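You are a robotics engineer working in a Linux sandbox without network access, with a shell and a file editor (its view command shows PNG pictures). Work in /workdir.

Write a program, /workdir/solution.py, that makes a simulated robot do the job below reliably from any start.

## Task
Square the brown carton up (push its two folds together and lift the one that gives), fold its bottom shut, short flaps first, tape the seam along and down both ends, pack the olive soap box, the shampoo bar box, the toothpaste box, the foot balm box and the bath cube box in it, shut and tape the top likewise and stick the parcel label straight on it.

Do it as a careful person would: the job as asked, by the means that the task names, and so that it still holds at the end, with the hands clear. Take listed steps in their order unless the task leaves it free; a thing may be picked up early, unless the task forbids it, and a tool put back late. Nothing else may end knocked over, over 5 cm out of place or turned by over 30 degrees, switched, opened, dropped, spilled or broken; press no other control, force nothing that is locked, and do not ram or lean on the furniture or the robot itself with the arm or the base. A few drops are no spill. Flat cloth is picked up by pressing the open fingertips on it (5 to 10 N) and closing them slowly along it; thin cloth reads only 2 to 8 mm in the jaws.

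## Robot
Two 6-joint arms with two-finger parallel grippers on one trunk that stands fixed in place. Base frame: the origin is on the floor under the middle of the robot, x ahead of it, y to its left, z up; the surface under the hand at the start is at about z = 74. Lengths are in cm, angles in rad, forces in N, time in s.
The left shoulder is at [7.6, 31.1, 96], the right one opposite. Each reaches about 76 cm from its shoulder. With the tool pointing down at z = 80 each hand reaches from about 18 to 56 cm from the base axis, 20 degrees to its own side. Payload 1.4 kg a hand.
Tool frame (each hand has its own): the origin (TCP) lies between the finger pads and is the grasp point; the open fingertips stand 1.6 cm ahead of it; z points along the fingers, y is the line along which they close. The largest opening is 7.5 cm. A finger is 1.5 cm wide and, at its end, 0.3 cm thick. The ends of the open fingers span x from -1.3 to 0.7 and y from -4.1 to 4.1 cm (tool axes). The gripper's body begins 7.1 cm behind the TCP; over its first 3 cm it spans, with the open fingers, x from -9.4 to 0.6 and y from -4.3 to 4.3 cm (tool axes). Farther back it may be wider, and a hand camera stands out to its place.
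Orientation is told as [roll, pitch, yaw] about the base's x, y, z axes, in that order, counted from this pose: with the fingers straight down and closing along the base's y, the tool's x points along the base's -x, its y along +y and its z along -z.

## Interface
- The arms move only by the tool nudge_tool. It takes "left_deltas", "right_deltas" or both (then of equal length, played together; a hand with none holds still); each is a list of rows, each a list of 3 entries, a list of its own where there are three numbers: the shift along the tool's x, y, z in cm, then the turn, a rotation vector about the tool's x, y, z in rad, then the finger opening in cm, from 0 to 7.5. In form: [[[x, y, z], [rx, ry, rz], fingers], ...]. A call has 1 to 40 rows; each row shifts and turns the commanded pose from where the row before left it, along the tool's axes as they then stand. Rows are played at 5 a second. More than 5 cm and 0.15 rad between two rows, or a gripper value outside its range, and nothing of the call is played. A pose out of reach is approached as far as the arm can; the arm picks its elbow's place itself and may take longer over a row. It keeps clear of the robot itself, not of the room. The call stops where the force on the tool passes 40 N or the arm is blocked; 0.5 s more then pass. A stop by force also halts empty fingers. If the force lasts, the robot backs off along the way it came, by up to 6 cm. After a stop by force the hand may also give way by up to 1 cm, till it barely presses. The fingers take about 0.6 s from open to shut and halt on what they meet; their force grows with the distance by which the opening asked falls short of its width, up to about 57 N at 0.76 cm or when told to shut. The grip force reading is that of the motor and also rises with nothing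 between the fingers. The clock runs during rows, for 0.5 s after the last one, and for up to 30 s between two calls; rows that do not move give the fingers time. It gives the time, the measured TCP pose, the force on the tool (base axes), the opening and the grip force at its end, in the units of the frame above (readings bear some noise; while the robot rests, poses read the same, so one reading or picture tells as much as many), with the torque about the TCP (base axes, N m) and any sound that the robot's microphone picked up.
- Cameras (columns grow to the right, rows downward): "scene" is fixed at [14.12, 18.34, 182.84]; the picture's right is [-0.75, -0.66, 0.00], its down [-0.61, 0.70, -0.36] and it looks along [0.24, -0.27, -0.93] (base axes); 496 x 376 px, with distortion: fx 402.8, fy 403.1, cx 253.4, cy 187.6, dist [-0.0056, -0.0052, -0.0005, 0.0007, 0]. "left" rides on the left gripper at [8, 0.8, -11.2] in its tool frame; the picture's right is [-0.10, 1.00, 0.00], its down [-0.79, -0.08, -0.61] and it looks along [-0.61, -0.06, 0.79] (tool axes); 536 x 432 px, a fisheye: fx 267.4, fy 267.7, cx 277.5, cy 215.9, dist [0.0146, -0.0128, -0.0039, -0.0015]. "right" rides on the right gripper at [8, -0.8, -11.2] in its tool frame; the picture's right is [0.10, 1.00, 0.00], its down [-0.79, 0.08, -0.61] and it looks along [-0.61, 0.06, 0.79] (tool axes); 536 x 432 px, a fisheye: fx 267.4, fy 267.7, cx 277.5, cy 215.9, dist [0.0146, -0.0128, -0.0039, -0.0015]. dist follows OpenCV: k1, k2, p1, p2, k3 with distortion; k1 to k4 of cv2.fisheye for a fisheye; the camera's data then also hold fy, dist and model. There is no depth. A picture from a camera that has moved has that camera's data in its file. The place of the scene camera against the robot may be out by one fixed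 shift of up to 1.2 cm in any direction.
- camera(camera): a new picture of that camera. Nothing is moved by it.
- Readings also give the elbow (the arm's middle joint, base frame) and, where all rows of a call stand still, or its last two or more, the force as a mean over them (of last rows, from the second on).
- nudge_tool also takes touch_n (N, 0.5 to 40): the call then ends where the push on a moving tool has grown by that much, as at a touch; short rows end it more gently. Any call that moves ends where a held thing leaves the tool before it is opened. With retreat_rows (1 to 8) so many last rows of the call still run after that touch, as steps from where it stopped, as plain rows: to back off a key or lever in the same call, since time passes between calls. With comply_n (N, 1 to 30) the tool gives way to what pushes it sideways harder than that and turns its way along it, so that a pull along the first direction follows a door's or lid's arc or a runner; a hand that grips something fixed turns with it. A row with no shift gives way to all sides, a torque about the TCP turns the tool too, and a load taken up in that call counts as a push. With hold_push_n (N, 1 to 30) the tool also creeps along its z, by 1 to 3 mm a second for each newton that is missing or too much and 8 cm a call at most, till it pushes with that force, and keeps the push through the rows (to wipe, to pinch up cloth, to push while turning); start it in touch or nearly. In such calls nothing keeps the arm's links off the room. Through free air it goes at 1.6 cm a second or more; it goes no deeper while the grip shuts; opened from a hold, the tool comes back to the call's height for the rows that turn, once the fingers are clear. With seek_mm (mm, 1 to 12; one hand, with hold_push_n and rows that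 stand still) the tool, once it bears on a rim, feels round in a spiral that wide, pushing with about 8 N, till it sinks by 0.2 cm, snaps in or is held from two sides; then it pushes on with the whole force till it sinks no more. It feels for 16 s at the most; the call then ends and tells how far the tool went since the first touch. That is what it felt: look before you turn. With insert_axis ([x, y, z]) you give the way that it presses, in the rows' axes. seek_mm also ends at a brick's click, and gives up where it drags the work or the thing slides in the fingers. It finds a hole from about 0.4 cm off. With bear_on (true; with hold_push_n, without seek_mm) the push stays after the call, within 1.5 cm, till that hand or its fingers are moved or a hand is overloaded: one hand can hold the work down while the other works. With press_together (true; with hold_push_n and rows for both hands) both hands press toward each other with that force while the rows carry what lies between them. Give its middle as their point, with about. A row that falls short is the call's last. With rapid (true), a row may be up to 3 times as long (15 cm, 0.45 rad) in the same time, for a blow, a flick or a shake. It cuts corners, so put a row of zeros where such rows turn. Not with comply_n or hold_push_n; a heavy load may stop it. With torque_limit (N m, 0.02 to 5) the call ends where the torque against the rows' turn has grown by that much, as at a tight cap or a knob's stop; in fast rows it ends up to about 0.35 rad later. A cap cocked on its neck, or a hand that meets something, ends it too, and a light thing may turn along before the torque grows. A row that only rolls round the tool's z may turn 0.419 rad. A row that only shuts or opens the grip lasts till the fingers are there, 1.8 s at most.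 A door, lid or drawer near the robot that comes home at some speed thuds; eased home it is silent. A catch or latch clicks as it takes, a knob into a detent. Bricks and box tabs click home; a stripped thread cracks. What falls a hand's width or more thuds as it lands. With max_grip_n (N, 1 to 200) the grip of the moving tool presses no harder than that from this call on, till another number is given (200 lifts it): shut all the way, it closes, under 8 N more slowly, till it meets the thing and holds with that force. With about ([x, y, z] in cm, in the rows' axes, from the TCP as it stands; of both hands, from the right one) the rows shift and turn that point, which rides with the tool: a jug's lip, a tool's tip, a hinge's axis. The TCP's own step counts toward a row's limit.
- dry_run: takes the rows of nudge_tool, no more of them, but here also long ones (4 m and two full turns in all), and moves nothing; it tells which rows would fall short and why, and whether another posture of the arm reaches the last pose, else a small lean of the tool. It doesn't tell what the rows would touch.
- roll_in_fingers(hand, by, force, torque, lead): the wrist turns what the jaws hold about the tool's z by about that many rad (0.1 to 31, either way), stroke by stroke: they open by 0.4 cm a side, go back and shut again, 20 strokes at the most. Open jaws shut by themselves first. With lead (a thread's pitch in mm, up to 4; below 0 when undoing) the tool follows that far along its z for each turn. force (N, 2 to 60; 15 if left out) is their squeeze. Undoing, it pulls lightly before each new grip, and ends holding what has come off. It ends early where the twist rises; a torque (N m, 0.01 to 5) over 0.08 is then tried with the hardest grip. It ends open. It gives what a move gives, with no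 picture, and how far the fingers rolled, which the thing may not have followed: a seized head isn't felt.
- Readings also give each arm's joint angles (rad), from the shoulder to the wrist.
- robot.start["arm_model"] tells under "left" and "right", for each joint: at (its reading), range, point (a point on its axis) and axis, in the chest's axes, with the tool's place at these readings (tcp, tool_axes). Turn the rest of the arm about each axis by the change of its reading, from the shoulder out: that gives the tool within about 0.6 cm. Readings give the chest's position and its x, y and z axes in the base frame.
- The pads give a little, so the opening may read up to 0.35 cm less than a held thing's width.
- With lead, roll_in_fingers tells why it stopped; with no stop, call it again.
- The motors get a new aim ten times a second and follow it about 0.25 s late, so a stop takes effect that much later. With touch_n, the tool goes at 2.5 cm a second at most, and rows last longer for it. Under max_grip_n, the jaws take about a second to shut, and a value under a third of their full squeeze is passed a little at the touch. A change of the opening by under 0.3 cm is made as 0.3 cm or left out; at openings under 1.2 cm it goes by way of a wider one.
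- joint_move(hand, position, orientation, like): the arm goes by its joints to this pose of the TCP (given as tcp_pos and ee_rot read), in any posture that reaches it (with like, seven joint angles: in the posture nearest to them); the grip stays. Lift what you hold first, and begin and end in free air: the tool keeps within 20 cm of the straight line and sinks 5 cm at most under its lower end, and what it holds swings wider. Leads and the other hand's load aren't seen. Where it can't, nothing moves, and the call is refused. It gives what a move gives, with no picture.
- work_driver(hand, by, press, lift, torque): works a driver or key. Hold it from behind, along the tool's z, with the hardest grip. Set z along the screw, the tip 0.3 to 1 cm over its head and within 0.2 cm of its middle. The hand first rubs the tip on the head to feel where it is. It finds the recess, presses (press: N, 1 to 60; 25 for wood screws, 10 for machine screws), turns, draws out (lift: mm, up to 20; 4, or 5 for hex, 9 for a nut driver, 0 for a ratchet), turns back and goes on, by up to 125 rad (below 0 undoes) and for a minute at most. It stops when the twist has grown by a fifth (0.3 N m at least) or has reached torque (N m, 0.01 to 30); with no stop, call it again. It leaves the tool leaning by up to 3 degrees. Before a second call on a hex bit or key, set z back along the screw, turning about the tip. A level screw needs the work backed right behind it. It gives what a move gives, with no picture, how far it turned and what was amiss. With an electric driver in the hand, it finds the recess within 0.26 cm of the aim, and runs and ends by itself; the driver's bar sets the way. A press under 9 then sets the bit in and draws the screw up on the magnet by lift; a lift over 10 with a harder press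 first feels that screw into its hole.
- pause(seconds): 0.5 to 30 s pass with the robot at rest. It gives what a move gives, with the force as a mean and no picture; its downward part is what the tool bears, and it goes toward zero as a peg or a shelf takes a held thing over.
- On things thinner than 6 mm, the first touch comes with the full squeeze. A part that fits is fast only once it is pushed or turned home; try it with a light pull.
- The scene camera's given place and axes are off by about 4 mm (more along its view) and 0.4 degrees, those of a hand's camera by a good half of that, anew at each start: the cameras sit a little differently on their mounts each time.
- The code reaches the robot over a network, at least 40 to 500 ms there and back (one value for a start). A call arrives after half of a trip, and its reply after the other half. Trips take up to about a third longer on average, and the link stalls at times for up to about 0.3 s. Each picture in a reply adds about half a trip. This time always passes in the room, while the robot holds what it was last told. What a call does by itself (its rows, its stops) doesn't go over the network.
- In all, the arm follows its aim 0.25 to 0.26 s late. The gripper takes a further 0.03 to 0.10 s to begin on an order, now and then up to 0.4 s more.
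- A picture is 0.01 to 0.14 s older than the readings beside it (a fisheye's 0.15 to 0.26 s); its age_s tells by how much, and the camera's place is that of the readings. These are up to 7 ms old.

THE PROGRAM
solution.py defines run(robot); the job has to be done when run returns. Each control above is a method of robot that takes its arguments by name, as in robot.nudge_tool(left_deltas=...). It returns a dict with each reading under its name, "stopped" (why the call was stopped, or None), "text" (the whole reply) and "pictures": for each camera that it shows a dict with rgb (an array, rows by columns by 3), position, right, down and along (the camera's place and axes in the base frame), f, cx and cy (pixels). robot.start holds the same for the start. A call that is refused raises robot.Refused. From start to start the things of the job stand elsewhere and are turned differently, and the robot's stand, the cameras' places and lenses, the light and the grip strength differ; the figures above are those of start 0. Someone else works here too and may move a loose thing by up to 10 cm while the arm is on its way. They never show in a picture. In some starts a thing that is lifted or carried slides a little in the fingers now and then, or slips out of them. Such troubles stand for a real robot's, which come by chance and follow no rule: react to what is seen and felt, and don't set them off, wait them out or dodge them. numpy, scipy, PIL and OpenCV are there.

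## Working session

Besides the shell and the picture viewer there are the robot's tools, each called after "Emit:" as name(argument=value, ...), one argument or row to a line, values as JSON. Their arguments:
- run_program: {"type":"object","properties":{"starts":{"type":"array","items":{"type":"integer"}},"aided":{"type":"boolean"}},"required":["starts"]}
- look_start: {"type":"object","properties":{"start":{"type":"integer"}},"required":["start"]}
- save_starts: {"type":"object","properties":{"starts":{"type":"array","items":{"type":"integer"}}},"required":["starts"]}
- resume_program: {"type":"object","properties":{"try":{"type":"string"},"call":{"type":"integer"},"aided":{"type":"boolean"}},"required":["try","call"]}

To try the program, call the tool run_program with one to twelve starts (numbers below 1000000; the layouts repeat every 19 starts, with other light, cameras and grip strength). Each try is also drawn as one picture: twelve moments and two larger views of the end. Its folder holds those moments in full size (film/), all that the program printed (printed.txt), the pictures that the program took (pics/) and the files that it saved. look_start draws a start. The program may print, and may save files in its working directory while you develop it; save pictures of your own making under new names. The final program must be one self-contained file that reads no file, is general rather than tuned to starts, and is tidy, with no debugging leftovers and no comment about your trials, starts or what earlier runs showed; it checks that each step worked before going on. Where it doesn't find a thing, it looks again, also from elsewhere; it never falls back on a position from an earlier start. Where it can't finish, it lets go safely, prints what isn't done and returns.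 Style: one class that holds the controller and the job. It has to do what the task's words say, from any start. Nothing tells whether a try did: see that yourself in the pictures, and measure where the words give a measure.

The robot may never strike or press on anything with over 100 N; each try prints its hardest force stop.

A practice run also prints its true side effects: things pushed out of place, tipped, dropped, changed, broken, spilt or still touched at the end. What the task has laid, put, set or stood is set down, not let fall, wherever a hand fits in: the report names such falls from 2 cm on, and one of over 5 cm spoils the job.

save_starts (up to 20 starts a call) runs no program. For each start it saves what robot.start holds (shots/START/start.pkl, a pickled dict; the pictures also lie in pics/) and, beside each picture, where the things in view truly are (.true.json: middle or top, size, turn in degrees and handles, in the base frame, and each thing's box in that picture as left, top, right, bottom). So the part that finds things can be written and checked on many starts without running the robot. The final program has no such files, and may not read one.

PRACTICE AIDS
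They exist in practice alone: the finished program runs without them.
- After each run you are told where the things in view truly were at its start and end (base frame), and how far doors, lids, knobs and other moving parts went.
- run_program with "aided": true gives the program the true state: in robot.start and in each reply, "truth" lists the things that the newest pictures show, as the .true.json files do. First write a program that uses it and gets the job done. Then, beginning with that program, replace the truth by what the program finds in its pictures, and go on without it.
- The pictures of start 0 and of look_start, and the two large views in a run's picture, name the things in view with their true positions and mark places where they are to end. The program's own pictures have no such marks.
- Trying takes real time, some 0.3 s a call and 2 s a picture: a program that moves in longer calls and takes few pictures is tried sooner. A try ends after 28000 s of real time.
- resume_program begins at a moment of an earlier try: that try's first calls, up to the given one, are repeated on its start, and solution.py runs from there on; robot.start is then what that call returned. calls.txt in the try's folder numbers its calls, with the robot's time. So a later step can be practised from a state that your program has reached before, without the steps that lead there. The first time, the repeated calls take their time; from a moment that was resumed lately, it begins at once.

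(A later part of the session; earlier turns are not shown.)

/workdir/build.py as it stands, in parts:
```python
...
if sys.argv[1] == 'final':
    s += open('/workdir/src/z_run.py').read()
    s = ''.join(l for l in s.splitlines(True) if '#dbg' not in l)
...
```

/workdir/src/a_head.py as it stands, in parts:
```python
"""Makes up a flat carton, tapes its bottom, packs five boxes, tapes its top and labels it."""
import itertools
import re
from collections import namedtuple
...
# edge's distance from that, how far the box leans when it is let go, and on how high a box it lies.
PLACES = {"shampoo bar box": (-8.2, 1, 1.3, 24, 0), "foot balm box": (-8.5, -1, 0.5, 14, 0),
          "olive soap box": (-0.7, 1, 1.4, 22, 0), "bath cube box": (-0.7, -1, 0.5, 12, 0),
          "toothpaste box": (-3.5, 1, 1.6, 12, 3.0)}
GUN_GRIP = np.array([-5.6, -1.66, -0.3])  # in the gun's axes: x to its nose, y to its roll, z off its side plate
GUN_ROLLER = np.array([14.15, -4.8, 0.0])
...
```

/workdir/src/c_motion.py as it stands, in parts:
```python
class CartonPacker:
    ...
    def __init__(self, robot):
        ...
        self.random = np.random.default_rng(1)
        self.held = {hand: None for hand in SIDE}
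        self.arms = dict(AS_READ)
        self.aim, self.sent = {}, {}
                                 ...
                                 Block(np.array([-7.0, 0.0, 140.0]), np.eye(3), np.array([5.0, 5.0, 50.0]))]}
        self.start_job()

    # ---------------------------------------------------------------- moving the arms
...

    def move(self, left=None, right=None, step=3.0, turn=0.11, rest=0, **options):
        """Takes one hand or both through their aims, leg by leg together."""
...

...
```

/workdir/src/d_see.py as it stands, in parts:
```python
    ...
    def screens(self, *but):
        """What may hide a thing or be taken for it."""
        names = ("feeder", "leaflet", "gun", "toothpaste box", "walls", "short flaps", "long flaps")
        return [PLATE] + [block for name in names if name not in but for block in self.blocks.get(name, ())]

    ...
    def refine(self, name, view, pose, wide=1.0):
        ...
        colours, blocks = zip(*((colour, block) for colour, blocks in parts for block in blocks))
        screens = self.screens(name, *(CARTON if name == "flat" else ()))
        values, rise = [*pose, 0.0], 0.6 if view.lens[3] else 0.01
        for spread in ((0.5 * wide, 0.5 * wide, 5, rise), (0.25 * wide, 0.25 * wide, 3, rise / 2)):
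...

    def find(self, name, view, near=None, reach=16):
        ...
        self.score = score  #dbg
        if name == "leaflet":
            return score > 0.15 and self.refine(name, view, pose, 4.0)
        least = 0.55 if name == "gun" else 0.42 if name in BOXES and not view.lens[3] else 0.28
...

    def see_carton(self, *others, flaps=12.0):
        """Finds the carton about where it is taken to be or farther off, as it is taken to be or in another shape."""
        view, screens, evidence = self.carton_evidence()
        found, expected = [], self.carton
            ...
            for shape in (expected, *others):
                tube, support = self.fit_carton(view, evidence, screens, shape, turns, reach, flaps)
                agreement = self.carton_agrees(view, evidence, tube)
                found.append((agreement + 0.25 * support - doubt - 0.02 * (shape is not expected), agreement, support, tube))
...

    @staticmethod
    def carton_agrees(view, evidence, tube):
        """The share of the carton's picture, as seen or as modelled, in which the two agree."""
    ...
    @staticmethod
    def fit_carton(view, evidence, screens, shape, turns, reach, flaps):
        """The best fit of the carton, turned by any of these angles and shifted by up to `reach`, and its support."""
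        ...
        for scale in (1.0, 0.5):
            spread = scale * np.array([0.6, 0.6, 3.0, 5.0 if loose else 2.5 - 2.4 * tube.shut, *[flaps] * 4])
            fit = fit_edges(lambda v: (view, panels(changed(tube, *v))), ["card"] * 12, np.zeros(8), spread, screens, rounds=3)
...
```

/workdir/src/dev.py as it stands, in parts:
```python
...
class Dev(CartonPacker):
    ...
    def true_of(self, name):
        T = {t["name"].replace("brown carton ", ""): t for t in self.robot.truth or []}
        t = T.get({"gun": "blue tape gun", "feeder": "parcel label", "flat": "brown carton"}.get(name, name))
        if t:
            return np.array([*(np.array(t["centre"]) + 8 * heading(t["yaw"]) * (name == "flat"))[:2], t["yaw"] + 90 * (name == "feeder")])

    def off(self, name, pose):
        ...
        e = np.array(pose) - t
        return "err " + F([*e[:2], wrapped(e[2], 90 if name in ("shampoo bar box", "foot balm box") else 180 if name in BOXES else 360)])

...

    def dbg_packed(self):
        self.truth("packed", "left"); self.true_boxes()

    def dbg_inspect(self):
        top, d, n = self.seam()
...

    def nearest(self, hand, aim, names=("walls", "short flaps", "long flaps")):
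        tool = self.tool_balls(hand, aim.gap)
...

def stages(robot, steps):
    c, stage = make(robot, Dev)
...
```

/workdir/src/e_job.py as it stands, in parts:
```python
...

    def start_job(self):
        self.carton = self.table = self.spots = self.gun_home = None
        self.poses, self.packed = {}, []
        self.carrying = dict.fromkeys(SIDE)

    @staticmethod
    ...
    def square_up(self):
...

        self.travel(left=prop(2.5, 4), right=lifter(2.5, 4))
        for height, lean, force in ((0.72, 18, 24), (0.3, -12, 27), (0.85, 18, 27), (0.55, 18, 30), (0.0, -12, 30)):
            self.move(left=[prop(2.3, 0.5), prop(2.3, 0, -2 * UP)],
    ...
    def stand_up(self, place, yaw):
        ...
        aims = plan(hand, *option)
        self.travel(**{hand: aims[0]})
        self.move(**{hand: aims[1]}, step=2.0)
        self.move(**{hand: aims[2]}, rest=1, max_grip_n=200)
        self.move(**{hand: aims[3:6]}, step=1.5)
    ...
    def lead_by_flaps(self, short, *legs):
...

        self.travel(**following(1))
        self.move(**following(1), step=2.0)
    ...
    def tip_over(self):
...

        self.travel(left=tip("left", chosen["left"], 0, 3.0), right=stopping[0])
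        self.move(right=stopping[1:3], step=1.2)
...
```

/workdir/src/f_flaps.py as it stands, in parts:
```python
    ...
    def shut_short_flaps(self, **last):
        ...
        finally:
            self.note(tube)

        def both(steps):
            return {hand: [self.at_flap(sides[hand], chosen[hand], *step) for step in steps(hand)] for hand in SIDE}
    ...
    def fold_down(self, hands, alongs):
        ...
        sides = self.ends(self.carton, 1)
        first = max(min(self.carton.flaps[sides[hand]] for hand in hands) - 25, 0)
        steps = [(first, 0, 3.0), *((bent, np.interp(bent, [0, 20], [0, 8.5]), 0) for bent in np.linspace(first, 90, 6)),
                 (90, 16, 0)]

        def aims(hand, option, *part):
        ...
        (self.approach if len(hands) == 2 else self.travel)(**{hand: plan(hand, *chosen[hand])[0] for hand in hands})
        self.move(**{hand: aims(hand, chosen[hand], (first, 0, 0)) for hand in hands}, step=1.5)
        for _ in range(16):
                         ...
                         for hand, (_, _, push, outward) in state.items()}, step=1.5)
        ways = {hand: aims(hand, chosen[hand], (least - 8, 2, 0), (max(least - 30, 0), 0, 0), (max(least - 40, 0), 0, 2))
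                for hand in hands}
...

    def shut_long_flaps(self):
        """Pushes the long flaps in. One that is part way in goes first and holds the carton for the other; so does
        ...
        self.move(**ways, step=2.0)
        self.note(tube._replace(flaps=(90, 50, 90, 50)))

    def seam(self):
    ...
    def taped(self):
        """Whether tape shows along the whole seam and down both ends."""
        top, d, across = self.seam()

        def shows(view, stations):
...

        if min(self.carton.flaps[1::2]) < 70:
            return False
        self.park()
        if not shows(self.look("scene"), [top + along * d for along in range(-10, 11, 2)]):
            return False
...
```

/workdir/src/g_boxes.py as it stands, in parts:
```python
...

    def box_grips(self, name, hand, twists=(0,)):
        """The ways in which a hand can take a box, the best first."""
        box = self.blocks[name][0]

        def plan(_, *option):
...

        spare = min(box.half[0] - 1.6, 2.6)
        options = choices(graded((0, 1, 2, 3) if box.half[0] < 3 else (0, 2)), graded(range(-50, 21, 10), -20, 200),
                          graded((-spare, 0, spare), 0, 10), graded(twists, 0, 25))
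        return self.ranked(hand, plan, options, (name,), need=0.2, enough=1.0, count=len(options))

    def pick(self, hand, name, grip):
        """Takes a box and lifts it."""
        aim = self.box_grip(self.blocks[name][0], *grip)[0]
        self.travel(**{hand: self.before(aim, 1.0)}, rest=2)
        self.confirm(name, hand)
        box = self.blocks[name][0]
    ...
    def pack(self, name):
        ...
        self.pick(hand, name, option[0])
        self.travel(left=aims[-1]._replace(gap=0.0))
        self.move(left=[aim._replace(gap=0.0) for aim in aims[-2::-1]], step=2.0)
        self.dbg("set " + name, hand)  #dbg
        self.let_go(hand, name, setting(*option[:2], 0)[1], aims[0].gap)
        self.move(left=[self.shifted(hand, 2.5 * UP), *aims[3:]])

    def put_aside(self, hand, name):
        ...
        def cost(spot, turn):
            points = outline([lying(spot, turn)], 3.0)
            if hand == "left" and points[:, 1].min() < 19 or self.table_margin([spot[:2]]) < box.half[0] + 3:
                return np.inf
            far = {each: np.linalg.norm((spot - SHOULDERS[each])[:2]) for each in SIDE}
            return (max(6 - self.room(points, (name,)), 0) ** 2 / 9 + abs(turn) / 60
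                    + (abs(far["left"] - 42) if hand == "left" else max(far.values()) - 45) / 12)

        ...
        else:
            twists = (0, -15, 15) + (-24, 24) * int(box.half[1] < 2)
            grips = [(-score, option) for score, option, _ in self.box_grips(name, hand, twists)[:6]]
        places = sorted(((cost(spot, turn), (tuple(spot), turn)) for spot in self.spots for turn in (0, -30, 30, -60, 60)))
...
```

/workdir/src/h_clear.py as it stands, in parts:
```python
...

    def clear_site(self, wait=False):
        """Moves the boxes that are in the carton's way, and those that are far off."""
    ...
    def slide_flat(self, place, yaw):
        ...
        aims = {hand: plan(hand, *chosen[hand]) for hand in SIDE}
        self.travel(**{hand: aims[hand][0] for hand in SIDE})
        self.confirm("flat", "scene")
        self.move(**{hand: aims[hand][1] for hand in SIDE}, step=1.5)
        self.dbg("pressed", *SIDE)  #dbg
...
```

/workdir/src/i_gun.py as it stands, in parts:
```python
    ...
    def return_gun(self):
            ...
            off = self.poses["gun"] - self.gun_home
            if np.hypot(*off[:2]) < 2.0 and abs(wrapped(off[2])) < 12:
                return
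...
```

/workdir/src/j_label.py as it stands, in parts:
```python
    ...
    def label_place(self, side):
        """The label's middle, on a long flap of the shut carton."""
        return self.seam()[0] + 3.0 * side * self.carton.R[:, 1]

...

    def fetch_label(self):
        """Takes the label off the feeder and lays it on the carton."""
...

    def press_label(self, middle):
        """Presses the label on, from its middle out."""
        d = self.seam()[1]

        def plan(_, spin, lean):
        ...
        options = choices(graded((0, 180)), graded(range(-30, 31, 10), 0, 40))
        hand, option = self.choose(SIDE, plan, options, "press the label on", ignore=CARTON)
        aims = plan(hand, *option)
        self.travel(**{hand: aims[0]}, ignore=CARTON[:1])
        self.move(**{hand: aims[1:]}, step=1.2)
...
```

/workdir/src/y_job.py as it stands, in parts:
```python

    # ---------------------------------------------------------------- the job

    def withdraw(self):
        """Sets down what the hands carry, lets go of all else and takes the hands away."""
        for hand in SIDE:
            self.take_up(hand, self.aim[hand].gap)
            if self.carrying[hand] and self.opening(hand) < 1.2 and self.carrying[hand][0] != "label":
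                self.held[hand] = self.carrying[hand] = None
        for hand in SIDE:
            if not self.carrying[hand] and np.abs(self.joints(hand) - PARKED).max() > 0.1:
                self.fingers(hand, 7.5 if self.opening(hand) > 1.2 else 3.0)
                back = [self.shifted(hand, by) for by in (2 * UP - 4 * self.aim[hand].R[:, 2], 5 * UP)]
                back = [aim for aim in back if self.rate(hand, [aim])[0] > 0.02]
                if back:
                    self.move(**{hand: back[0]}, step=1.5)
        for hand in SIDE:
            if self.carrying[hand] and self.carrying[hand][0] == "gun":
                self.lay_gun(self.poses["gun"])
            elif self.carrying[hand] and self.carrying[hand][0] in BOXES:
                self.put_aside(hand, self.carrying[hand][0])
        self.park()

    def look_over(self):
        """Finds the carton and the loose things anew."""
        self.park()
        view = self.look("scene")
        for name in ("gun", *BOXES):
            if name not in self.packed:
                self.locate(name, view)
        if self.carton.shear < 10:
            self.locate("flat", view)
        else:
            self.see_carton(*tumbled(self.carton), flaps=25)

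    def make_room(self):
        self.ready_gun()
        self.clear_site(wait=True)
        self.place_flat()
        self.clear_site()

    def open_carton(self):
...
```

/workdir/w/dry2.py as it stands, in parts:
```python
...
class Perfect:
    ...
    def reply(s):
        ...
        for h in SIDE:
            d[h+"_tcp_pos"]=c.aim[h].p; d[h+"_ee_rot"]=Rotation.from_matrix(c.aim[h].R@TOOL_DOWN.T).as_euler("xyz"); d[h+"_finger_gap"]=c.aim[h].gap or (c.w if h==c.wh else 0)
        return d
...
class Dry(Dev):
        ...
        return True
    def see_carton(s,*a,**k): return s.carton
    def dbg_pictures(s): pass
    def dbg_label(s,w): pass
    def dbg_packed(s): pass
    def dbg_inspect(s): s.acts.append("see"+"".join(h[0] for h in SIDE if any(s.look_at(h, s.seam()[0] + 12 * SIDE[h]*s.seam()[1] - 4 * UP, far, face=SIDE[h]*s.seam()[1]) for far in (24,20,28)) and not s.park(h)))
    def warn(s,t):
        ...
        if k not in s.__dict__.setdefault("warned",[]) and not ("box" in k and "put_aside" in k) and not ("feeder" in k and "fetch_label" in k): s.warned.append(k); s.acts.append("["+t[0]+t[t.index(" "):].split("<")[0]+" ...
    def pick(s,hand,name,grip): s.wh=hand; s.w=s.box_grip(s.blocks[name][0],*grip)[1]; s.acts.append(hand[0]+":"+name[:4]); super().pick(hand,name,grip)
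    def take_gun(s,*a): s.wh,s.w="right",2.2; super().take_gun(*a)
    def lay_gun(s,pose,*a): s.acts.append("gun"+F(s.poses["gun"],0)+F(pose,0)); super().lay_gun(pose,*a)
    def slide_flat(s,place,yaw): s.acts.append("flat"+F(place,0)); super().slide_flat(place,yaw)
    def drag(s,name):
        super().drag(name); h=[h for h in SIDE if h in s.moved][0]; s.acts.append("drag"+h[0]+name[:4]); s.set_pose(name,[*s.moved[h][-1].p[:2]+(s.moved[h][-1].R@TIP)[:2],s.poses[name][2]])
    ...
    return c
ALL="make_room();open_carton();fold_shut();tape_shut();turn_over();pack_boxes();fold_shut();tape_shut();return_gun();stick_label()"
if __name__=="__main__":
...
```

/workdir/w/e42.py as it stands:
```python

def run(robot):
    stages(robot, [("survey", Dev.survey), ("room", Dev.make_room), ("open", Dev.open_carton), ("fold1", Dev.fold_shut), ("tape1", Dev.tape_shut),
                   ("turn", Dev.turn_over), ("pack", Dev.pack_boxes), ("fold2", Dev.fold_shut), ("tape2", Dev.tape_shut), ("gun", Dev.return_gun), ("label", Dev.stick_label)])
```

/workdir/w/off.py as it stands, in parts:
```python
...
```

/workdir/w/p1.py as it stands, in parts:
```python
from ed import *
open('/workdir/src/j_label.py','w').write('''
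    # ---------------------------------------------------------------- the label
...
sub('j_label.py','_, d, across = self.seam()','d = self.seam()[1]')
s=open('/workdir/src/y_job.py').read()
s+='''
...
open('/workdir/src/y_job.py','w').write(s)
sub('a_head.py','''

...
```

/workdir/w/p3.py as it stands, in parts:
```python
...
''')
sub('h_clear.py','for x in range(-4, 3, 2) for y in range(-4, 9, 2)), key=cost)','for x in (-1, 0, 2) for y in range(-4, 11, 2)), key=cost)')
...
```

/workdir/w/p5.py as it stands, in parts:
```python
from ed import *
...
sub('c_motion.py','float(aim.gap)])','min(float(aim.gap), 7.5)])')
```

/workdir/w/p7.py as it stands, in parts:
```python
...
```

View /workdir/w/m.png

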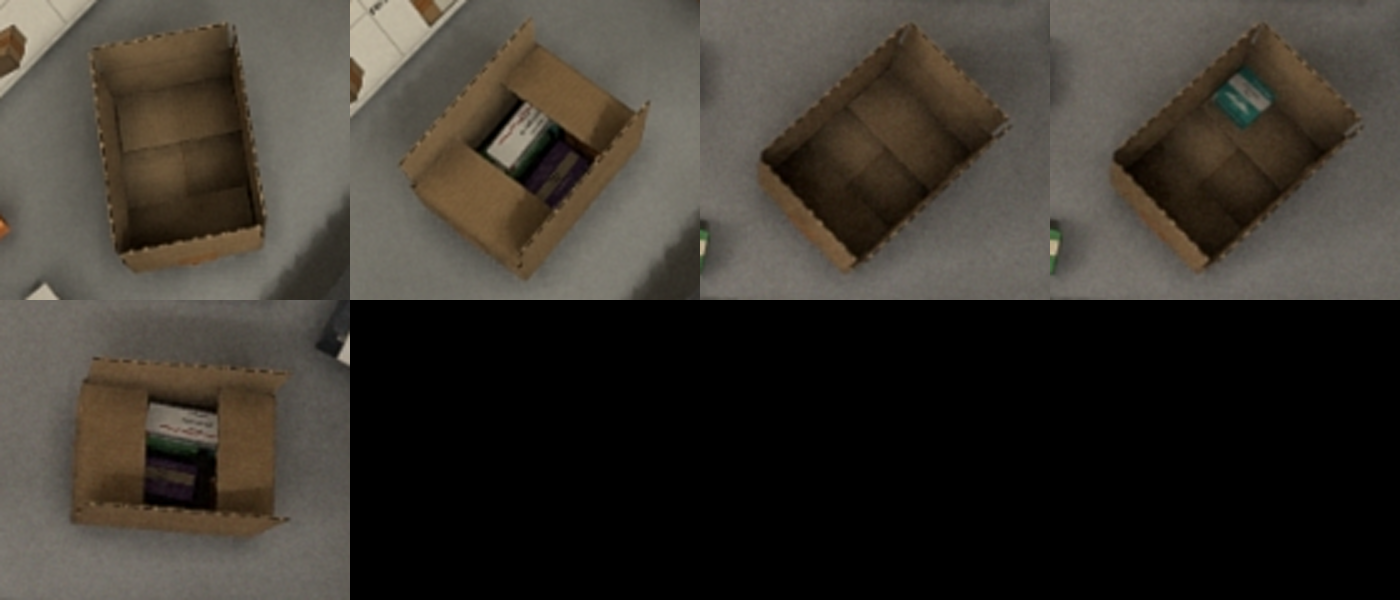

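```bash
cd /workdir; cat > /tmp/p.py <<'EOF'
from ed import *
# ---- flaps from memory, not from the picture
f='d_see.py'
sub(f,'''    def see_carton(self, *others, flaps=12.0):
        """Finds the carton about where it is taken to be or farther off, as it is taken to be or in another shape."""
        view, screens, evidence = self.carton_evidence()''','''    def see_carton(self, *others):
        """Finds the carton about where it is taken to be or farther off, as it is taken to be or in another shape.
        Its flaps show too poorly from above to be judged by the picture. Gives the picture."""
        self.park()
        view, screens, evidence = self.carton_evidence()''')
sub(f,'shape, turns, reach, flaps)\n                agreement','shape, turns, reach)\n                agreement')
sub(f,'''        self.note(tube)
        self.table = table_outline(view, self.table[:, 0])
        return tube''','''        self.note(on_table(tube._replace(flaps=expected.flaps)))
        self.table = table_outline(view, self.table[:, 0])
        return view''')
sub(f,'def fit_carton(view, evidence, screens, shape, turns, reach, flaps):','def fit_carton(view, evidence, screens, shape, turns, reach):')
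sub(f,'*[flaps] * 4]','*[12.0] * 4]')
sub(f,'''        screens = self.screens(name, *(CARTON if name == "flat" else ()))
        values''','''        screens = self.screens(name)
        values''')
sub(f,'''self.screens(name, *(CARTON if name == "flat" else ()))''','''self.screens(name)''')
sub(f,'''        """What may hide a thing or be taken for it."""
''','''        """What may hide a thing or be taken for it."""
        but += CARTON if "flat" in but or "label" in but else ()
''')
sub('b_sight.py','''    if name == "leaflet":
        return [("print", [SHEET])]''','''    if name == "label":
        return [("white", [level_block(0, 0, TABLE + 2 * HINGE[1] + CARD, LABEL)])]
    if name == "leaflet":
        return [("print", [SHEET])]''')
f='f_flaps.py'
sub(f,'''        first = max(min(self.carton.flaps[sides[hand]] for hand in hands) - 25, 0)
        steps = [(first, 0, 3.0), *((bent, np.interp(bent, [0, 20], [0, 8.5]), 0) for bent in np.linspace(first, 90, 6)),
                 (90, 16, 0)]
''','''        steps = [(0, 0, 3.0), (0, 0, 0), *((bent, 8.5, 0) for bent in (18, 36, 54, 72)), (90, 16, 0)]
''')
sub(f,'''aims(hand, chosen[hand], (first, 0, 0))''','''aims(hand, chosen[hand], steps[1])''')
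cut(f,'        ways = {hand: aims(hand, chosen[hand], (least - 8','    def shut_long_flaps(','''        ways = {hand: aims(hand, chosen[hand], (max(least - 8, 0), 2, 0), (max(least - 30, 0), 0, 0), (max(least - 40, 0), 0, 2))
                for hand in hands}
        if least > 74:
            self.move(**{hand: aims(hand, chosen[hand], (90, 10, 0), steps[-1]) for hand in hands}, step=1.5)
            self.dbg("pushed", *hands)  #dbg
        state = {sides[hand]: self.on_flap(hand, sides[hand]) for hand in hands}
        down = [k for k, (bent, far, *_) in state.items() if 76 < bent < 108 and 3.0 < far < 8.8]
        if down:
            self.note(self.carton._replace(flaps=tuple(bent if k % 2 and k not in down else 90
                                                       for k, bent in enumerate(self.carton.flaps))))
        if len(down) < len(hands):
            self.move(**ways, step=1.5)
            raise Trouble("a long flap does not go down")
        return ways

    def let_flaps_up(self):
        """Takes the long flaps that were held down to have sprung back."""
        self.note(self.carton._replace(flaps=tuple(min(bent, 50) if k % 2 else bent
                                                   for k, bent in enumerate(self.carton.flaps))))

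''')
sub(f,'''        self.note(tube._replace(flaps=(90, 50, 90, 50)))
''','''        self.let_flaps_up()
''')
sub(f,'''        if min(self.carton.flaps[1::2]) < 70:
            return False
        self.park()
        if not shows(self.look("scene"), [top + along * d for along in range(-10, 11, 2)]):''','''        if not shows(above, [top + along * d for along in range(-10, 11, 2)]):''')
sub(f,'''        """Whether tape shows along the whole seam and down both ends."""
''','''        """Whether tape shows along the whole seam and down both ends."""
        above = self.see_carton(*part_shut(self.carton))
''')
# ---- carton still there
f='e_job.py'
sub(f,'''        self.travel(left=prop(2.5, 4), right=lifter(2.5, 4))
''','''        self.approach(left=prop(2.5, 4), right=lifter(2.5, 4))
''')
sub(f,'''        self.travel(**{hand: aims[0]})
        self.move(**{hand: aims[1]}, step=2.0)''','''        self.approach(**{hand: aims[0]})
        self.move(**{hand: aims[1]}, step=2.0)''')
sub(f,'self.travel(**following(1))','self.approach(**following(1))')
sub(f,'self.travel(left=tip("left", chosen["left"], 0, 3.0), right=stopping[0])','self.approach(left=tip("left", chosen["left"], 0, 3.0), right=stopping[0])')
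cut(f,'    def start_job(self):','    @staticmethod\n    def site(')
f='c_motion.py'
sub(f,'''        self.start_job()
''','''        self.carton = self.table = self.spots = self.gun_home = None
        self.poses, self.packed = {}, []
        self.tries = 0
''')
sub(f,'''        self.held = {hand: None for hand in SIDE}
''','''        self.held, self.carrying = dict.fromkeys(SIDE), dict.fromkeys(SIDE)
''')
# ---- boxes
f='a_head.py'
cut(f,'PLACES = {','GUN_GRIP','''PLACES = {"shampoo bar box": (-7.3, 1, 1.0, 24, 0), "foot balm box": (-7.5, -1, 0.7, 14, 0),
          "olive soap box": (1.0, 1, 1.1, 22, 0), "bath cube box": (0.8, -1, 0.7, 12, 0),
          "toothpaste box": (-3.5, 1, 1.6, 12, 3.0)}
''')
f='g_boxes.py'
sub(f,'''    def box_grips(self, name, hand, twists=(0,)):
        """The ways in which a hand can take a box, the best first."""
        box = self.blocks[name][0]
''','''    def box_grips(self, name, hand, loosely=False):
        """The ways in which a hand can take a box, the best first; loosely, also near its end or askew."""
        box = self.blocks[name][0]
''')
cut(f,'        spare = min(box.half[0] - 1.6, 2.6)','    def pick(','''        spare = min(box.half[0] - 1.6, 2.6)
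        offsets, twists = (-spare, 0, spare), (0,)
        if loosely:
            offsets += (min(box.half[0] - 1.1, 4.0), -min(box.half[0] - 1.1, 4.0))
            twists += (-15, 15) + (-24, 24) * int(box.half[1] < 2)
        options = choices(graded((0, 1, 2, 3) if box.half[0] < 3 else (0, 2)), graded(range(-55, 21, 5), -20, 200),
                          graded(offsets, 0, 10), graded(twists, 0, 25))
        return self.ranked(hand, plan, options, (name,), need=0.2, enough=1.0, count=8 if loosely else len(options))

''')
sub(f,'''            twists = (0, -15, 15) + (-24, 24) * int(box.half[1] < 2)
            grips = [(-score, option) for score, option, _ in self.box_grips(name, hand, twists)[:6]]''',
'''            grips = [(-score, option) for score, option, _ in self.box_grips(name, hand, loosely=True)]''')
sub(f,'''        self.travel(left=aims[-1]._replace(gap=0.0))
        self.move(left=[aim._replace(gap=0.0) for aim in aims[-2::-1]], step=2.0)
        self.dbg("set " + name, hand)  #dbg
        self.let_go(hand, name, setting(*option[:2], 0)[1], aims[0].gap)
        self.move(left=[self.shifted(hand, 2.5 * UP), *aims[3:]])
''','''        carried = [aim._replace(gap=0.0) for aim in aims]
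        self.approach(left=carried[-1])
        for k in (3, 1, 0):
            self.move(left=carried[k + 1:k - 1 if k else None:-1] if k else carried[0], step=2.0)
            high = self.pose(hand)[0][2] - aims[k].p[2]
            if high > 1.6:
                break
        self.dbg("set " + name, hand)  #dbg
        if high > 1.6 and self.pose(hand)[0][2] - aims[0].p[2] > 3.6:
            self.move(left=carried[min(k + 2, 5):], step=2.0)
            raise Trouble(f"the {name} does not go down into the carton")
        if high > 1.0:
            self.move(left=self.shifted(hand, (high - 0.5) * UP))
        self.let_go(hand, name, setting(*option[:2], 0)[1], aims[0].gap)
        self.move(left=[self.shifted(hand, 2.5 * UP), *aims[3:]])

    def contents(self):
        """What shows in the open carton: tint and light on a grid over its floor."""
        view = self.see_carton()
        top, d, across = self.seam()
        along, aside = np.meshgrid(np.arange(-10.5, 10.6, 0.5), np.arange(-7.0, 7.1, 0.5))
        pixels = project(view, top - 7 * UP + along[..., None] * d + aside[..., None] * across)
        return np.stack([sampled(layer, pixels) for layer in (view.tint[..., 0], view.tint[..., 1], 0.4 * view.light)], -1)
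''')
sub(f,'''        for k in (3, 1, 0):
            self.move(left=carried[k + 1:k - 1 if k else None:-1] if k else carried[0], step=2.0)
''','''        for k in (4, 3, 2, 1, 0):
            self.move(left=carried[k], step=2.0)
''')
sub(f,'''            points = outline([lying(spot, turn)], 3.0)
            if hand == "left" and points[:, 1].min() < 19 or self.table_margin([spot[:2]]) < box.half[0] + 3:''','''            points, margin = outline([lying(spot, turn)], 3.0), self.table_margin([spot[:2]]) - box.half[0]
            if hand == "left" and points[:, 1].min() < 19 or margin < 3:''')
sub(f,'''** 2 / 9 + abs(turn) / 60
''','''** 2 / 9 + abs(turn) / 60 + max(6 - margin, 0) / 3
''')
f='h_clear.py'
cut(f,'    def drag(','    def clear_site(','''    def push_round(self, name):
        """Pushes a box that lies crosswise at the end of the arms' reach round, till it points at a shoulder."""
        box, pose = self.blocks[name][0], self.poses[name]

        def swing(hand, quarter, angle):
            """The box's pivot, the spot to push, the way to push it, and the turn that comes of it."""
            away = unit((box.centre - SHOULDERS[hand]) * [1, 1, 0])
            end = turned(UP, 90 * quarter) @ box.R[:, 0]
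            sense = np.sign(np.cross(end, away)[2])
            way, length = sense * np.cross(UP, end), box.half[quarter % 2]
            return box.centre - 0.8 * length * end, 1.5 * length * end - box.half[1 - quarter % 2] * way, way, sense * angle

        def cost(hand, *option):
            pivot, _, _, turn = swing(hand, *option)
            self.set_pose(name, [*(pivot + turned(UP, turn) @ (box.centre - pivot))[:2], pose[2] + turn])
            grips = self.box_grips(name, hand, loosely=True) if self.room(outline(self.blocks[name]), (name,)) > 0 else []
            return 0.5 * (hand == "right") + abs(turn) / 60 - grips[0][0] if grips else np.inf

        def plan(hand, option, *posture):
            pivot, spot, way, turn = swing(hand, *option)
            R = tilted(*posture, unit((box.centre - SHOULDERS[hand]) * [1, 1, 0]))
            return [fingertip(pivot + turned(UP, share * turn) @ (spot - off * way) + z * UP, R, 0.0) for share, off, z in
                    ((0, 3.5, 4), (0, 2.2, 0.2), (0, 0.1, 0.2), (0.5, 0.1, 0.2), (1, 0.1, 0.2), (1, 2, 0.5), (1, 3, 4))]

        postures = choices(graded((90, 180, 270)), graded(range(40, 71, 10), 50, 60), graded((-15, 0, 15), 0, 50))
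        found = []
        for hand in SIDE:
            pushes = [(cost(hand, *option), option) for option in
                      itertools.product((0, 1, 2, 3) if box.half[0] < 3 else (0, 2), (20, 35, 50, 65))]
            self.set_pose(name, pose)
            options = [(price + more, (option, *posture)) for price, option in pushes if price < np.inf for more, posture in postures]
            found += [(score, hand, aims) for score, _, aims in
                      self.ranked(hand, plan, sorted(options), (name,), enough=1.0)]
        if not found:
            raise NoWay(f"there is no way to reach the {name}")
        _, hand, aims = max(found, key=lambda f: f[0])
        self.park(OTHER[hand])
        self.travel(**{hand: aims[0]})
        self.confirm(name, "scene")
        self.move(**{hand: aims[1:]}, step=1.2)
        self.locate(name)

    def fetch(self, name):
        """Brings a box to the left of the site, if need be by way of the right hand."""
        for _ in range(4):
            with contextlib.suppress(NoWay):
                return self.put_aside("left", name)
            self.park("left")
            if np.linalg.norm(self.poses[name][:2] - SHOULDERS["left"][:2]) > 52:
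                with contextlib.suppress(NoWay):
                    self.put_aside("right", name)
                    self.park("right")
                    continue
            self.push_round(name)
        self.put_aside("left", name)

''')
sub(f,'''        self.travel(**{hand: aims[0]})
        self.confirm(name, "scene")
''','''        self.travel(**{hand: aims[0]})
''')
sub(f,'''        self.travel(**{hand: aims[hand][0] for hand in SIDE})
        self.confirm("flat", "scene")
''','''        self.approach(**{hand: aims[hand][0] for hand in SIDE})
''')
sub('a_head.py','import itertools\n','import contextlib\nimport functools\nimport itertools\n')
# ---- label
f='j_label.py'
sub(f,'3.0 * side * self.carton.R[:, 1]','3.5 * side * self.carton.R[:, 1]')
cut(f,'    def fetch_label(','    def press_label(','''    def take_label(self):
        """Takes the label off the feeder, in a way in which it can be laid on the carton."""
        self.locate("feeder")
        postures = choices(graded(range(-40, 41, 10), 0, 30), graded((20, 27, 34), 27, 20), graded((-1, 1)))
        postures = [(-score, option) for score, option, _ in
                    self.ranked("right", lambda _, *o: self.peeling(o), postures, ("feeder",), count=len(postures))]
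        options = choices(postures, graded((1, -1), 1, 2), graded((-1, 1)))
        posture = self.choose(["right"], lambda _, *o: self.laying(*o), options, "lay the label", ignore=CARTON)[1][0]
        self.travel(right=self.peeling(posture)[0], rest=2)
        self.confirm("feeder", "right")
        aims, way = self.peeling(posture), heading(self.poses["feeder"][2])
        self.move(right=aims[1], step=1.2)
        for back in (0.0, 0.8, 1.5):
            self.move(right=aims[2]._replace(p=aims[2].p - back * way), step=1.2, rest=2)
            self.fingers("right", 0.0, rest=5, max_grip_n=30)
            self.dbg_label("pinched")  #dbg
            if self.opening("right") < 0.25:
                break
            self.fingers("right", aims[2].gap)
        else:
            raise Trouble("the label's free end is not in the fingers")
        self.move(right=aims[3:], step=1.2)
        self.dbg_label("peeled")  #dbg
        droop = self.aim["right"].R.T @ (way - 0.8 * UP)
        self.held["right"] = Load(np.array([(*(TIP + far * droop), 3.0) for far in (3, 6)]), TIP, 0.0)
        self.carrying["right"] = "label", posture

    def lay_label(self):
        """Lays the label on the carton, and finds it there."""
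        load, posture = self.held["right"], self.carrying["right"][1]
        self.held["right"] = None
        try:
            place = self.choose(["right"], lambda _, *o: self.laying(posture, *o), choices(graded((1, -1), 1, 2), graded((-1, 1))),
                                "lay the label", ignore=CARTON)[1]
        finally:
            self.held["right"] = load
        aims = self.laying(posture, *place)
        self.approach(right=aims[0], ignore=CARTON[:1])
        self.held["right"] = self.carrying["right"] = None
        self.dbg_label("over")  #dbg
        self.move(right=aims[1:6], step=1.0, rest=1)
        self.dbg_label("laid")  #dbg
        self.move(right=aims[6], rest=3)
        self.move(right=aims[7:], step=1.0)
        self.dbg_label("left")  #dbg

    def label_shows(self):
        """Whether the label is seen to lie on the carton."""
        self.park()
        return self.find("label", self.look("scene"), self.carton.centre[:2], 9)

''')
sub(f,'''    def press_label(self, middle):
        """Presses the label on, from its middle out."""
        d = self.seam()[1]
''','''    def press_label(self):
        """Presses the label on, from its middle out."""
        top, d, _ = self.seam()
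        middle = np.array([*self.poses["label"][:2], top[2]])
''')
sub(f,'"press the label on", ignore=CARTON)','"press the label on", ignore=(*CARTON, "label"))')
sub(f,'self.travel(**{hand: aims[0]}, ignore=CARTON[:1])','self.approach(**{hand: aims[0]}, ignore=CARTON[:1])')
sub(f,'"""Lays the label on the carton, and finds it there."""','"""Lays the label in the fingers on the carton."""')
open('/workdir/src/y_job.py','w').write('''
    # ---------------------------------------------------------------- the job

    def withdraw(self):
        """Sets down what the hands carry, lets go of all else and takes the hands away."""
        def back_off(hand, *shifts):
            ways = [aim for aim in (self.shifted(hand, by) for by in shifts) if self.rate(hand, [aim])[0] > 0.02]
            if ways:
                self.move(**{hand: ways[0]}, step=1.5)

        for hand in SIDE:
            if self.carrying[hand] and self.carrying[hand][0] == "carton":
                self.carrying[hand] = None
                back_off(hand, -3.0 * UP)
            if self.carrying[hand] and self.carrying[hand][0] != "label" and self.opening(hand) < 1.2:
                self.held[hand] = self.carrying[hand] = None
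        for hand in sorted(SIDE, key=lambda hand: not self.carrying[hand]):
            self.take_up(hand, self.aim[hand].gap)
            if self.carrying[hand]:
                back_off(hand, 10 * UP, 6 * UP, 3 * UP)
            elif np.abs(self.joints(hand) - PARKED).max() > 0.1:
                self.fingers(hand, min(self.opening(hand) + 2.5, 7.5) if self.opening(hand) > 0.1 else 0.0)
                back_off(hand, 2 * UP - 4 * self.aim[hand].R[:, 2], 5 * UP)
        self.park(*(hand for hand in SIDE if not self.carrying[hand]))
        for hand in SIDE:
            if self.carrying[hand] and self.carrying[hand][0] == "gun":
                self.lay_gun(self.poses["gun"])
            elif self.carrying[hand] and self.carrying[hand][0] in BOXES:
                self.put_aside(hand, self.carrying[hand][0])
        self.park()

    def look_over(self):
        """Finds the carton and the loose things anew."""
        if self.table is None:
            return
        if self.carton.shear < 10:
            self.locate("flat")
            view = self.look("scene")
        else:
            standing = self.carton.R[2, 2] > 0.5 and max(self.carton.flaps) > 0
            view = self.see_carton(*part_shut(self.carton) if standing else tumbled(self.carton))
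        for name in ("gun", *BOXES):
            if name not in self.packed and not (name in self.blocks and self.refine(name, view, self.poses[name])):
                self.locate(name, view)

    def make_room(self):
        """Takes the gun and the boxes out of the carton's way."""
        self.ready_gun()
        self.clear_site(wait=True)
        self.place_flat()
        self.clear_site()

    def open_carton(self):
        """Squares the carton up and stands it on the site with its bottom flaps on top."""
        for _ in range(8):
            tube, (place, yaw) = self.carton, self.site("fold")
            if tube.R[2, 2] > 0.5:
                if abs(tube.shear - 90) < 4:
                    return
                self.shear_square(place, yaw)
            elif tube.shear > 22:
                self.stand_up(place, yaw + 12)
            else:
                self.place_flat()
                self.square_up()
            self.see_carton(tube)
        raise Trouble("the carton does not stay square")

    def bring_to(self, name):
        for _ in range(3):
            if self.is_at(name):
                return
            tube = self.carton
            self.swing_round(*self.site(name))
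            self.see_carton(tube)

    def fold_shut(self):
        """Folds the flaps at the upper end, the short ones first."""
        self.let_flaps_up()
        if max(self.carton.flaps[1::2]) < 30:
            self.bring_to("fold")
            most = min(152 + 4 * self.tries, 160)
            self.shut_short_flaps(left=most, right=108 if self.carton.shut else most)
            self.see_carton()
            self.bring_to("tape")
        self.shut_long_flaps()
        self.see_carton(*part_shut(self.carton))

    def tape_shut(self):
        """Tapes the seam at the upper end."""
        if self.tries:
            if min(self.carton.flaps) > 80 and self.taped():
                return
            self.fold_shut()
        self.locate("gun")
        self.ready_gun()
        self.take_gun()
        self.tape()
        self.park("left")
        self.lay_gun(self.poses["gun"])
        if not self.taped():
            self.let_flaps_up()
            raise Trouble("the tape does not lie along the seam and down both ends")

    def turn_over(self):
        """Stands the carton on its taped bottom."""
        if not self.carton.shut:
            self.note(self.carton._replace(R=self.carton.R * [1, -1, -1], shear=90.0, shut=True, flaps=(0, 0, 0, 0)))
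        for _ in range(5):
            if self.carton.R[2, 2] > 0.5:
                return
            if self.carton.R[2, 2] < -0.5:
                self.tip_over()
            else:
                self.stand_up(*self.site("pack"))
            self.see_carton(*tumbled(self.carton))
        raise Trouble("the carton does not come to stand on its bottom")

    def pack_box(self, name):
        """Packs a box, and sees that it lies in the carton."""
        self.clear_site()
        self.bring_to("pack")
        before, mishap = self.contents(), None
        try:
            try:
                self.pack(name)
            except NoWay:
                self.fetch(name)
                self.pack(name)
        except Trouble as trouble:
            mishap = trouble
            self.withdraw()
        changed = ndimage.binary_opening(np.linalg.norm(self.contents() - before, axis=-1) > 0.2, iterations=2)
        print("   changed", changed.sum() / 4)  #dbg
        if changed.sum() < 30 and (mishap or self.find(name, self.look("scene"))):
            raise mishap or Trouble(f"the {name} is not in the carton")
        self.packed.append(name)
        self.dbg_packed()  #dbg

    def stick_label(self):
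        """Sticks the label on, and sees that it lies straight."""
        if self.carrying["right"] or not self.label_shows():
            if not self.carrying["right"]:
                self.take_label()
            self.lay_label()
            if not self.label_shows():
                raise Trouble("the label is not on the carton")
        self.press_label()
        self.see_carton()
        if not self.label_shows():
            raise Trouble("the label does not stay on the carton")
        askew = abs(wrapped(self.poses["label"][2] - bearing(self.carton.R[:, 0]), 180))
        if askew > 8:
            print(f"The label has stuck {askew:.0f} degrees askew.")

    def attempt(self, step):
        """Does a step. After a trouble it lets go, looks again and takes the step up anew. Tells whether it is done."""
        for self.tries in range(5):
            try:
                if self.tries:
                    self.withdraw()
                    self.look_over()
                step()
                return True
            except (Trouble, self.robot.Refused) as trouble:
                self.dbg_trouble(trouble)  #dbg
                print(f"Trouble: {trouble}.")
        return False

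    def steps(self):
        return [("find the things", self.survey), ("make room", self.make_room),
                ("square the carton up", self.open_carton), ("fold the bottom shut", self.fold_shut),
                ("tape the bottom", self.tape_shut), ("turn the carton over", self.turn_over),
                *((f"pack the {name}", functools.partial(self.pack_box, name)) for name in PLACES),
                ("fold the top shut", self.fold_shut), ("tape the top", self.tape_shut),
                ("put the tape gun back", self.return_gun), ("stick the label on", self.stick_label)]

    def run(self):
        """Does the steps in their order; where one cannot be done, it leaves things safe and says what is left."""
        steps = self.steps()
        for k, (_, step) in enumerate(steps):
            if not self.attempt(step):
                self.attempt(self.withdraw)
                if self.gun_home is not None and step != self.return_gun:
                    self.attempt(self.return_gun)
                print("Not done: " + "; ".join(what for what, _ in steps[k:]) + ".")
                return
        print("The carton is packed, taped and labelled.")
''')
sub('i_gun.py','''            if np.hypot(*off[:2]) < 2.0''','''            if np.hypot(*off[:2]) < 2.0''')
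open('/workdir/src/z_run.py','w').write('''

def run(robot):
    CartonPacker(robot).run()
''')
f='dev.py'
cut(f,'def stages(robot',None,'''NAMES = "survey room open fold1 tape1 turn p1 p2 p3 p4 p5 fold2 tape2 gun label".split()


def stages(robot, last="label"):
    c, stage = make(robot, Dev)
    import time
    for name, (_, step) in list(zip(NAMES, c.steps()))[NAMES.index(stage) + 1 if stage else 0:NAMES.index(last) + 1]:
        c.stage = name
        try:
            if not c.attempt(step):
                _print("gave up", name); return c
        except Exception:
            print(traceback.format_exc()); _print("crash", name, c.robot.n); return c
        c.mark(name); print("   cpu", round(time.process_time()))
    _print("done")
    return c
''')
sub(f,'''    def dbg_packed(self):''','''    def dbg_trouble(self, e):
        print("!! TROUBLE", self.stage, self.robot.n, e, "|", self.last["stopped"], "|", " < ".join(f.name for f in traceback.extract_tb(e.__traceback__)[::-1][:4]))
        _print("trouble", self.stage, self.robot.n, e)

    def dbg_packed(self):''')
sub(f,'''"feeder": "parcel label",''','''"feeder": "parcel label", "label": "parcel label",''')
sub(f,'''t["yaw"] + 90 * (name == "feeder")])''','''t["yaw"] + 90 * (name in ("feeder", "label"))])''')
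sub(f,'''else 180 if name in BOXES else 360''','''else 180 if name in (*BOXES, "label") else 360''')
cut(f,'    def dbg_inspect(','    def nearest(')
EOF
cd w; PYTHONPATH=.:$PYTHONPATH python3 /tmp/p.py
printf '\ndef run(robot):\n    stages(robot)\n' > e42.py
python3 - <<'EOF'
s=open('/workdir/w/dry2.py').read()
s=s.replace('(c.w if h==c.wh else 0)','(c.w if h==c.wh and c.w else 0.2)')
s=s.replace("    def see_carton(s,*a,**k): return s.carton\n","""    def see_carton(s,*a,**k): s.park(); return s.view
    def approach(s,**k): s.travel(**k)
    def contents(s): s.park(); s.k=getattr(s,'k',0)+1; return np.full((30,40,3),s.k)
    def label_shows(s): s.park(); return 'label' in s.poses
    def lay_label(s): super().lay_label(); s.set_pose('label',[*(s.seam()[0]+3.5*s.carton.R[:,1])[:2],bearing(s.carton.R[:,0])])
    def take_label(s): s.w=0; super().take_label()
    def let_go(s,*a): s.w=0; super().let_go(*a)
    def taped(s): s.dbg_inspect(); return True
    def dbg_trouble(s,e): raise e
""")
s=s.replace("""super().lay_gun(pose,*a)""","""super().lay_gun(pose,*a); s.w=0""")
i=s.index("    def drag("); j=s.index("    def move(")
s=s[:i]+'''    def push_round(s,name):
        b=s.blocks[name][0]; p0=s.poses[name]; super().push_round(name); h=[h for h in SIDE if h in s.moved][0]
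        P=[a.p+a.R@TIP for a in s.moved[h]]; w0=unit((P[1]-P[0])*[1,1,0]); w1=unit((P[3]-P[4])*[1,1,0]); turn=wrapped(bearing(w1)-bearing(w0))
        c=P[3]+turned(UP,turn)@(b.centre-P[1]); s.set_pose(name,[*c[:2],p0[2]+turn]); s.acts.append(f"push{h[0]}{name[:4]}{turn:.0f}")
'''+s[j:]
s=s.replace('ALL="make_room();open_carton();fold_shut();tape_shut();turn_over();pack_boxes();','ALL="make_room();open_carton();fold_shut();tape_shut();turn_over();pack_all();')
s=s.replace("    def dbg_pictures(s): pass\n","    def dbg_pictures(s): pass\n    def pack_all(s):\n        for n in PLACES: s.pack_box(n)\n")
open('/workdir/w/dry2.py','w').write(s)
EOF
cd ..; time w/par.sh all
```

```text
0 ok gun(50 -56 -4)(50 -56 26) l:foot l:toot l:sham flat(44 -11) gun(50 -56 26)(50 -56 26) seelr l:sham l:foot l:oliv l:bath l:toot [r -0.9 robot in move] gun(50 -56 26)(50 -56 26) seelr gun(50 -56 26)(50 -56 -4) [r -0.2 feeder in move] [r 0.0 feeder in move] 
2 ok gun(47 -39 10)(47 -45 30) l:foot flat(44 -11) gun(47 -45 30)(47 -45 30) seelr l:sham l:foot l:oliv l:bath l:toot [r -0.9 robot in move] gun(47 -45 30)(47 -45 30) seelr gun(47 -45 30)(47 -39 10) [r 0.4 feeder in move] [r -0.2 feeder in move] t=862 calls=32
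4 ok gun(49 -54 16)(49 -54 26) l:oliv l:toot l:bath flat(44 -9) gun(49 -54 26)(49 -54 26) seelr l:sham l:foot l:oliv l:bath l:toot [r -0.9 robot in move] gun(49 -54 26)(49 -54 26) seelr [r -0.2 feeder in move] [r 0.0 feeder in move] t=866 calls=328 cpu=38
   (no truth for gun )
6 ok gun(46 -47 10)(46 -47 30) l:oliv l:sham l:toot r:foot [r -1.6 foot balm box in move] l:foot flat(44 -11) gun(46 -47 30)(46 -47 30) seelr l:sham l:foot l:oliv l:bath l:toot [r -0.9 robot in move] gun(46 -47 30)(46 -47 30) seelr gun(46 -47 30)(46 -47 10) [r
   (no truth for gun )
8 TROUBLE stick_label() there is no way to lay the label | choose < take_label < take_label < stick_label gun(37 -47 10)(37 -47 15) l:sham l:oliv l:foot flat(42 -11) gun(37 -47 15)(37 -47 15) seelr l:sham l:foot l:oliv l:bath l:toot l:toot [r -0.9 robot in mov
   (no truth for gun )
10 ok gun(52 -47 10)(46 -47 30) l:sham l:foot [r -1.6 olive soap box in move] pushroliv-50 r:oliv [r -1.7 olive soap box in move] l:oliv flat(44 -11) gun(46 -47 30)(46 -47 30) seelr l:sham l:foot l:oliv l:bath l:toot [r -0.9 robot in move] gun(46 -47 30)(46 -4
12 ok gun(36 -44 12)(36 -44 22) l:oliv l:bath l:foot flat(42 -7) gun(36 -44 22)(36 -44 22) seelr l:sham l:foot l:oliv l:bath l:toot [r -0.9 robot in move] gun(36 -44 22)(36 -44 22) seelr [r -0.2 feeder in move] [r 0.0 feeder in move] t=870 calls=329 cpu=41
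   (no truth for gun )
14 ok l:sham l:bath l:oliv r:foot [r -1.8 foot balm box in move] l:foot flat(41 -13) [l 0.2 robot in move] [l 0.2 robot in move] gun(35 -47 10)(35 -47 10) seelr l:sham l:foot l:oliv l:bath l:toot l:toot [r -0.9 robot in move] gun(35 -47 10)(35 -47 10) seelr [r
   (no truth for gun )
16 TROUBLE make_room() there is no way to reach the toothpaste box | push_round < push_round < fetch < clear_site gun(52 -47 10)(52 -47 35) l:oliv flat(44 -11) t=67 calls=27 cpu=5
   (no truth for gun )
18 ok [r -1.3 feeder in move] gun(33 -47 10)(33 -53 10) [r 0.1 feeder in move] l:toot [l 0.0 robot in move] l:oliv l:bath l:sham l:foot flat(41 -9) gun(33 -53 10)(33 -53 10) seelr l:sham l:foot l:oliv l:bath l:toot [r -0.9 robot in move] gun(33 -53 10)(33 -53 
1 ok l:sham l:toot l:oliv l:foot flat(44 -7) gun(36 -44 22)(36 -44 22) seelr l:sham l:foot l:oliv l:bath l:toot [r -0.9 robot in move] gun(36 -44 22)(36 -44 22) seelr [r 0.3 feeder in move] [r -0.2 feeder in move] t=866 calls=326 cpu=41
3 ok l:bath l:toot flat(42 -11) gun(36 -48 22)(36 -48 22) seelr l:sham l:foot l:oliv l:bath l:toot [r -0.9 robot in move] gun(36 -48 22)(36 -48 22) seelr [r 0.4 feeder in move] [r -0.2 feeder in move] t=837 calls=309 cpu=39
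5 TROUBLE stick_label() there is no way to lay the label | choose < take_label < take_label < stick_label gun(48 -47 16)(48 -47 31) l:oliv l:toot l:foot flat(44 -11) gun(48 -47 31)(48 -47 31) seelr l:sham l:foot l:oliv l:bath l:toot [r -0.9 robot in move] gun(
   (no truth for gun )
7 ok gun(37 -47 10)(37 -47 20) l:oliv l:toot l:foot flat(41 -9) gun(37 -47 20)(37 -47 20) seelr l:sham l:foot l:oliv l:bath l:toot [r -0.9 robot in move] gun(37 -47 20)(37 -47 20) seelr [r -0.2 feeder in move] [r 0.0 feeder in move] t=863 calls=328 cpu=39
9 ok gun(47 -49 12)(47 -49 27) l:sham pushloliv-20 l:oliv flat(44 -11) gun(47 -49 27)(47 -49 27) seelr l:sham l:foot l:oliv l:bath l:toot [r -0.9 robot in move] gun(47 -49 27)(47 -49 27) seelr gun(47 -49 27)(47 -49 12) [r -0.2 feeder in move] [r 0.1 feeder in 
11 ok gun(43 -39 17)(43 -45 27) l:toot flat(44 -9) gun(43 -45 27)(43 -45 27) seelr l:sham l:foot l:oliv l:bath l:toot [r -0.9 robot in move] gun(43 -45 27)(43 -45 27) seelr gun(43 -45 27)(43 -39 17) [r 0.4 feeder in move] [r -0.1 feeder in move] t=861 calls=32
   (no truth for gun )
13 ok gun(46 -47 10)(46 -47 30) l:toot l:bath r:foot [r -1.7 foot balm box in move] l:foot flat(44 -11) gun(46 -47 30)(46 -47 30) seelr l:sham l:foot l:oliv l:bath l:toot [r -0.9 robot in move] gun(46 -47 30)(46 -47 30) seelr gun(46 -47 30)(46 -47 10) [r 0.3 f
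15 TROUBLE make_room() there is no way to slide the flat carton | choose_pair < slide_flat < slide_flat < place_flat l:sham pushltoot20 r:toot [r -1.7 toothpaste box in move] pushltoot-20 pushltoot-20 r:bath [r -1.7 bath cube box in move] pushlbath-20 pushlbat
17 ok gun(48 -48 0)(45 -48 25) l:sham pushlbath-35 l:bath l:foot flat(44 -11) gun(45 -48 25)(45 -48 25) seelr l:sham l:foot l:oliv l:bath l:toot [r -0.9 robot in move] gun(45 -48 25)(45 -48 25) seelr gun(45 -48 25)(48 -48 0) [r -0.2 feeder in move] [r 0.0 feed
real	6m6.664s
user	11m42.160s
sys	0m0.777s
```

```bash
cd /workdir
cd w; cat > s24.py <<'EOF'
from dry2 import *
for N in range(19):
    c=world(N); f=c.poses["feeder"]
    c.note(on_table(Tube(np.array([40.5,-7,80.]),turned(UP,-31),90.,True,(90,)*4)))
    for b in BOXES: c.blocks.pop(b)
    P=choices(graded(range(-70,71,10),0,30),graded((12,20,27,34,45),27,20),graded((-1,1)))
    ok=[o for _,o,_ in c.ranked("right",lambda _,*o:c.peeling(o),P,("feeder",),count=len(P))]
    both=[o for o in ok if c.ranked("right",lambda _,*p:c.laying(o,*p),choices(graded((1,-1)),graded((1,-1))),CARTON)]
    _print(N,F(f,0),f"r={np.hypot(f[0]-6,f[1]+30):.0f} az={bearing(f[:2]-[6,-30]):.0f}","peel",len(ok),{s:sorted({o[0] for o in ok if o[2]==s}) for s in (1,-1)} if not both or len(both)<4 else "","both",len(both),both[:3])
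EOF
python3 s24.py 2>&1 | grep -v "no truth" | cut -c1-200
```

```text
Traceback (most recent call last):
  File "/workdir/w/s24.py", line 9, in <module>
    _print(N,F(f,0),f"r={np.hypot(f[0]-6,f[1]+30):.0f} az={bearing(f[:2]-[6,-30]):.0f}","peel",len(ok),{s:sorted({o[0] for o in ok if o[2]==s}) for s in (1,-1)} if not both or len(both)<4 else "","bot
    ^^^^^^
NameError: name '_print' is not defined. Did you mean: 'print'?
```

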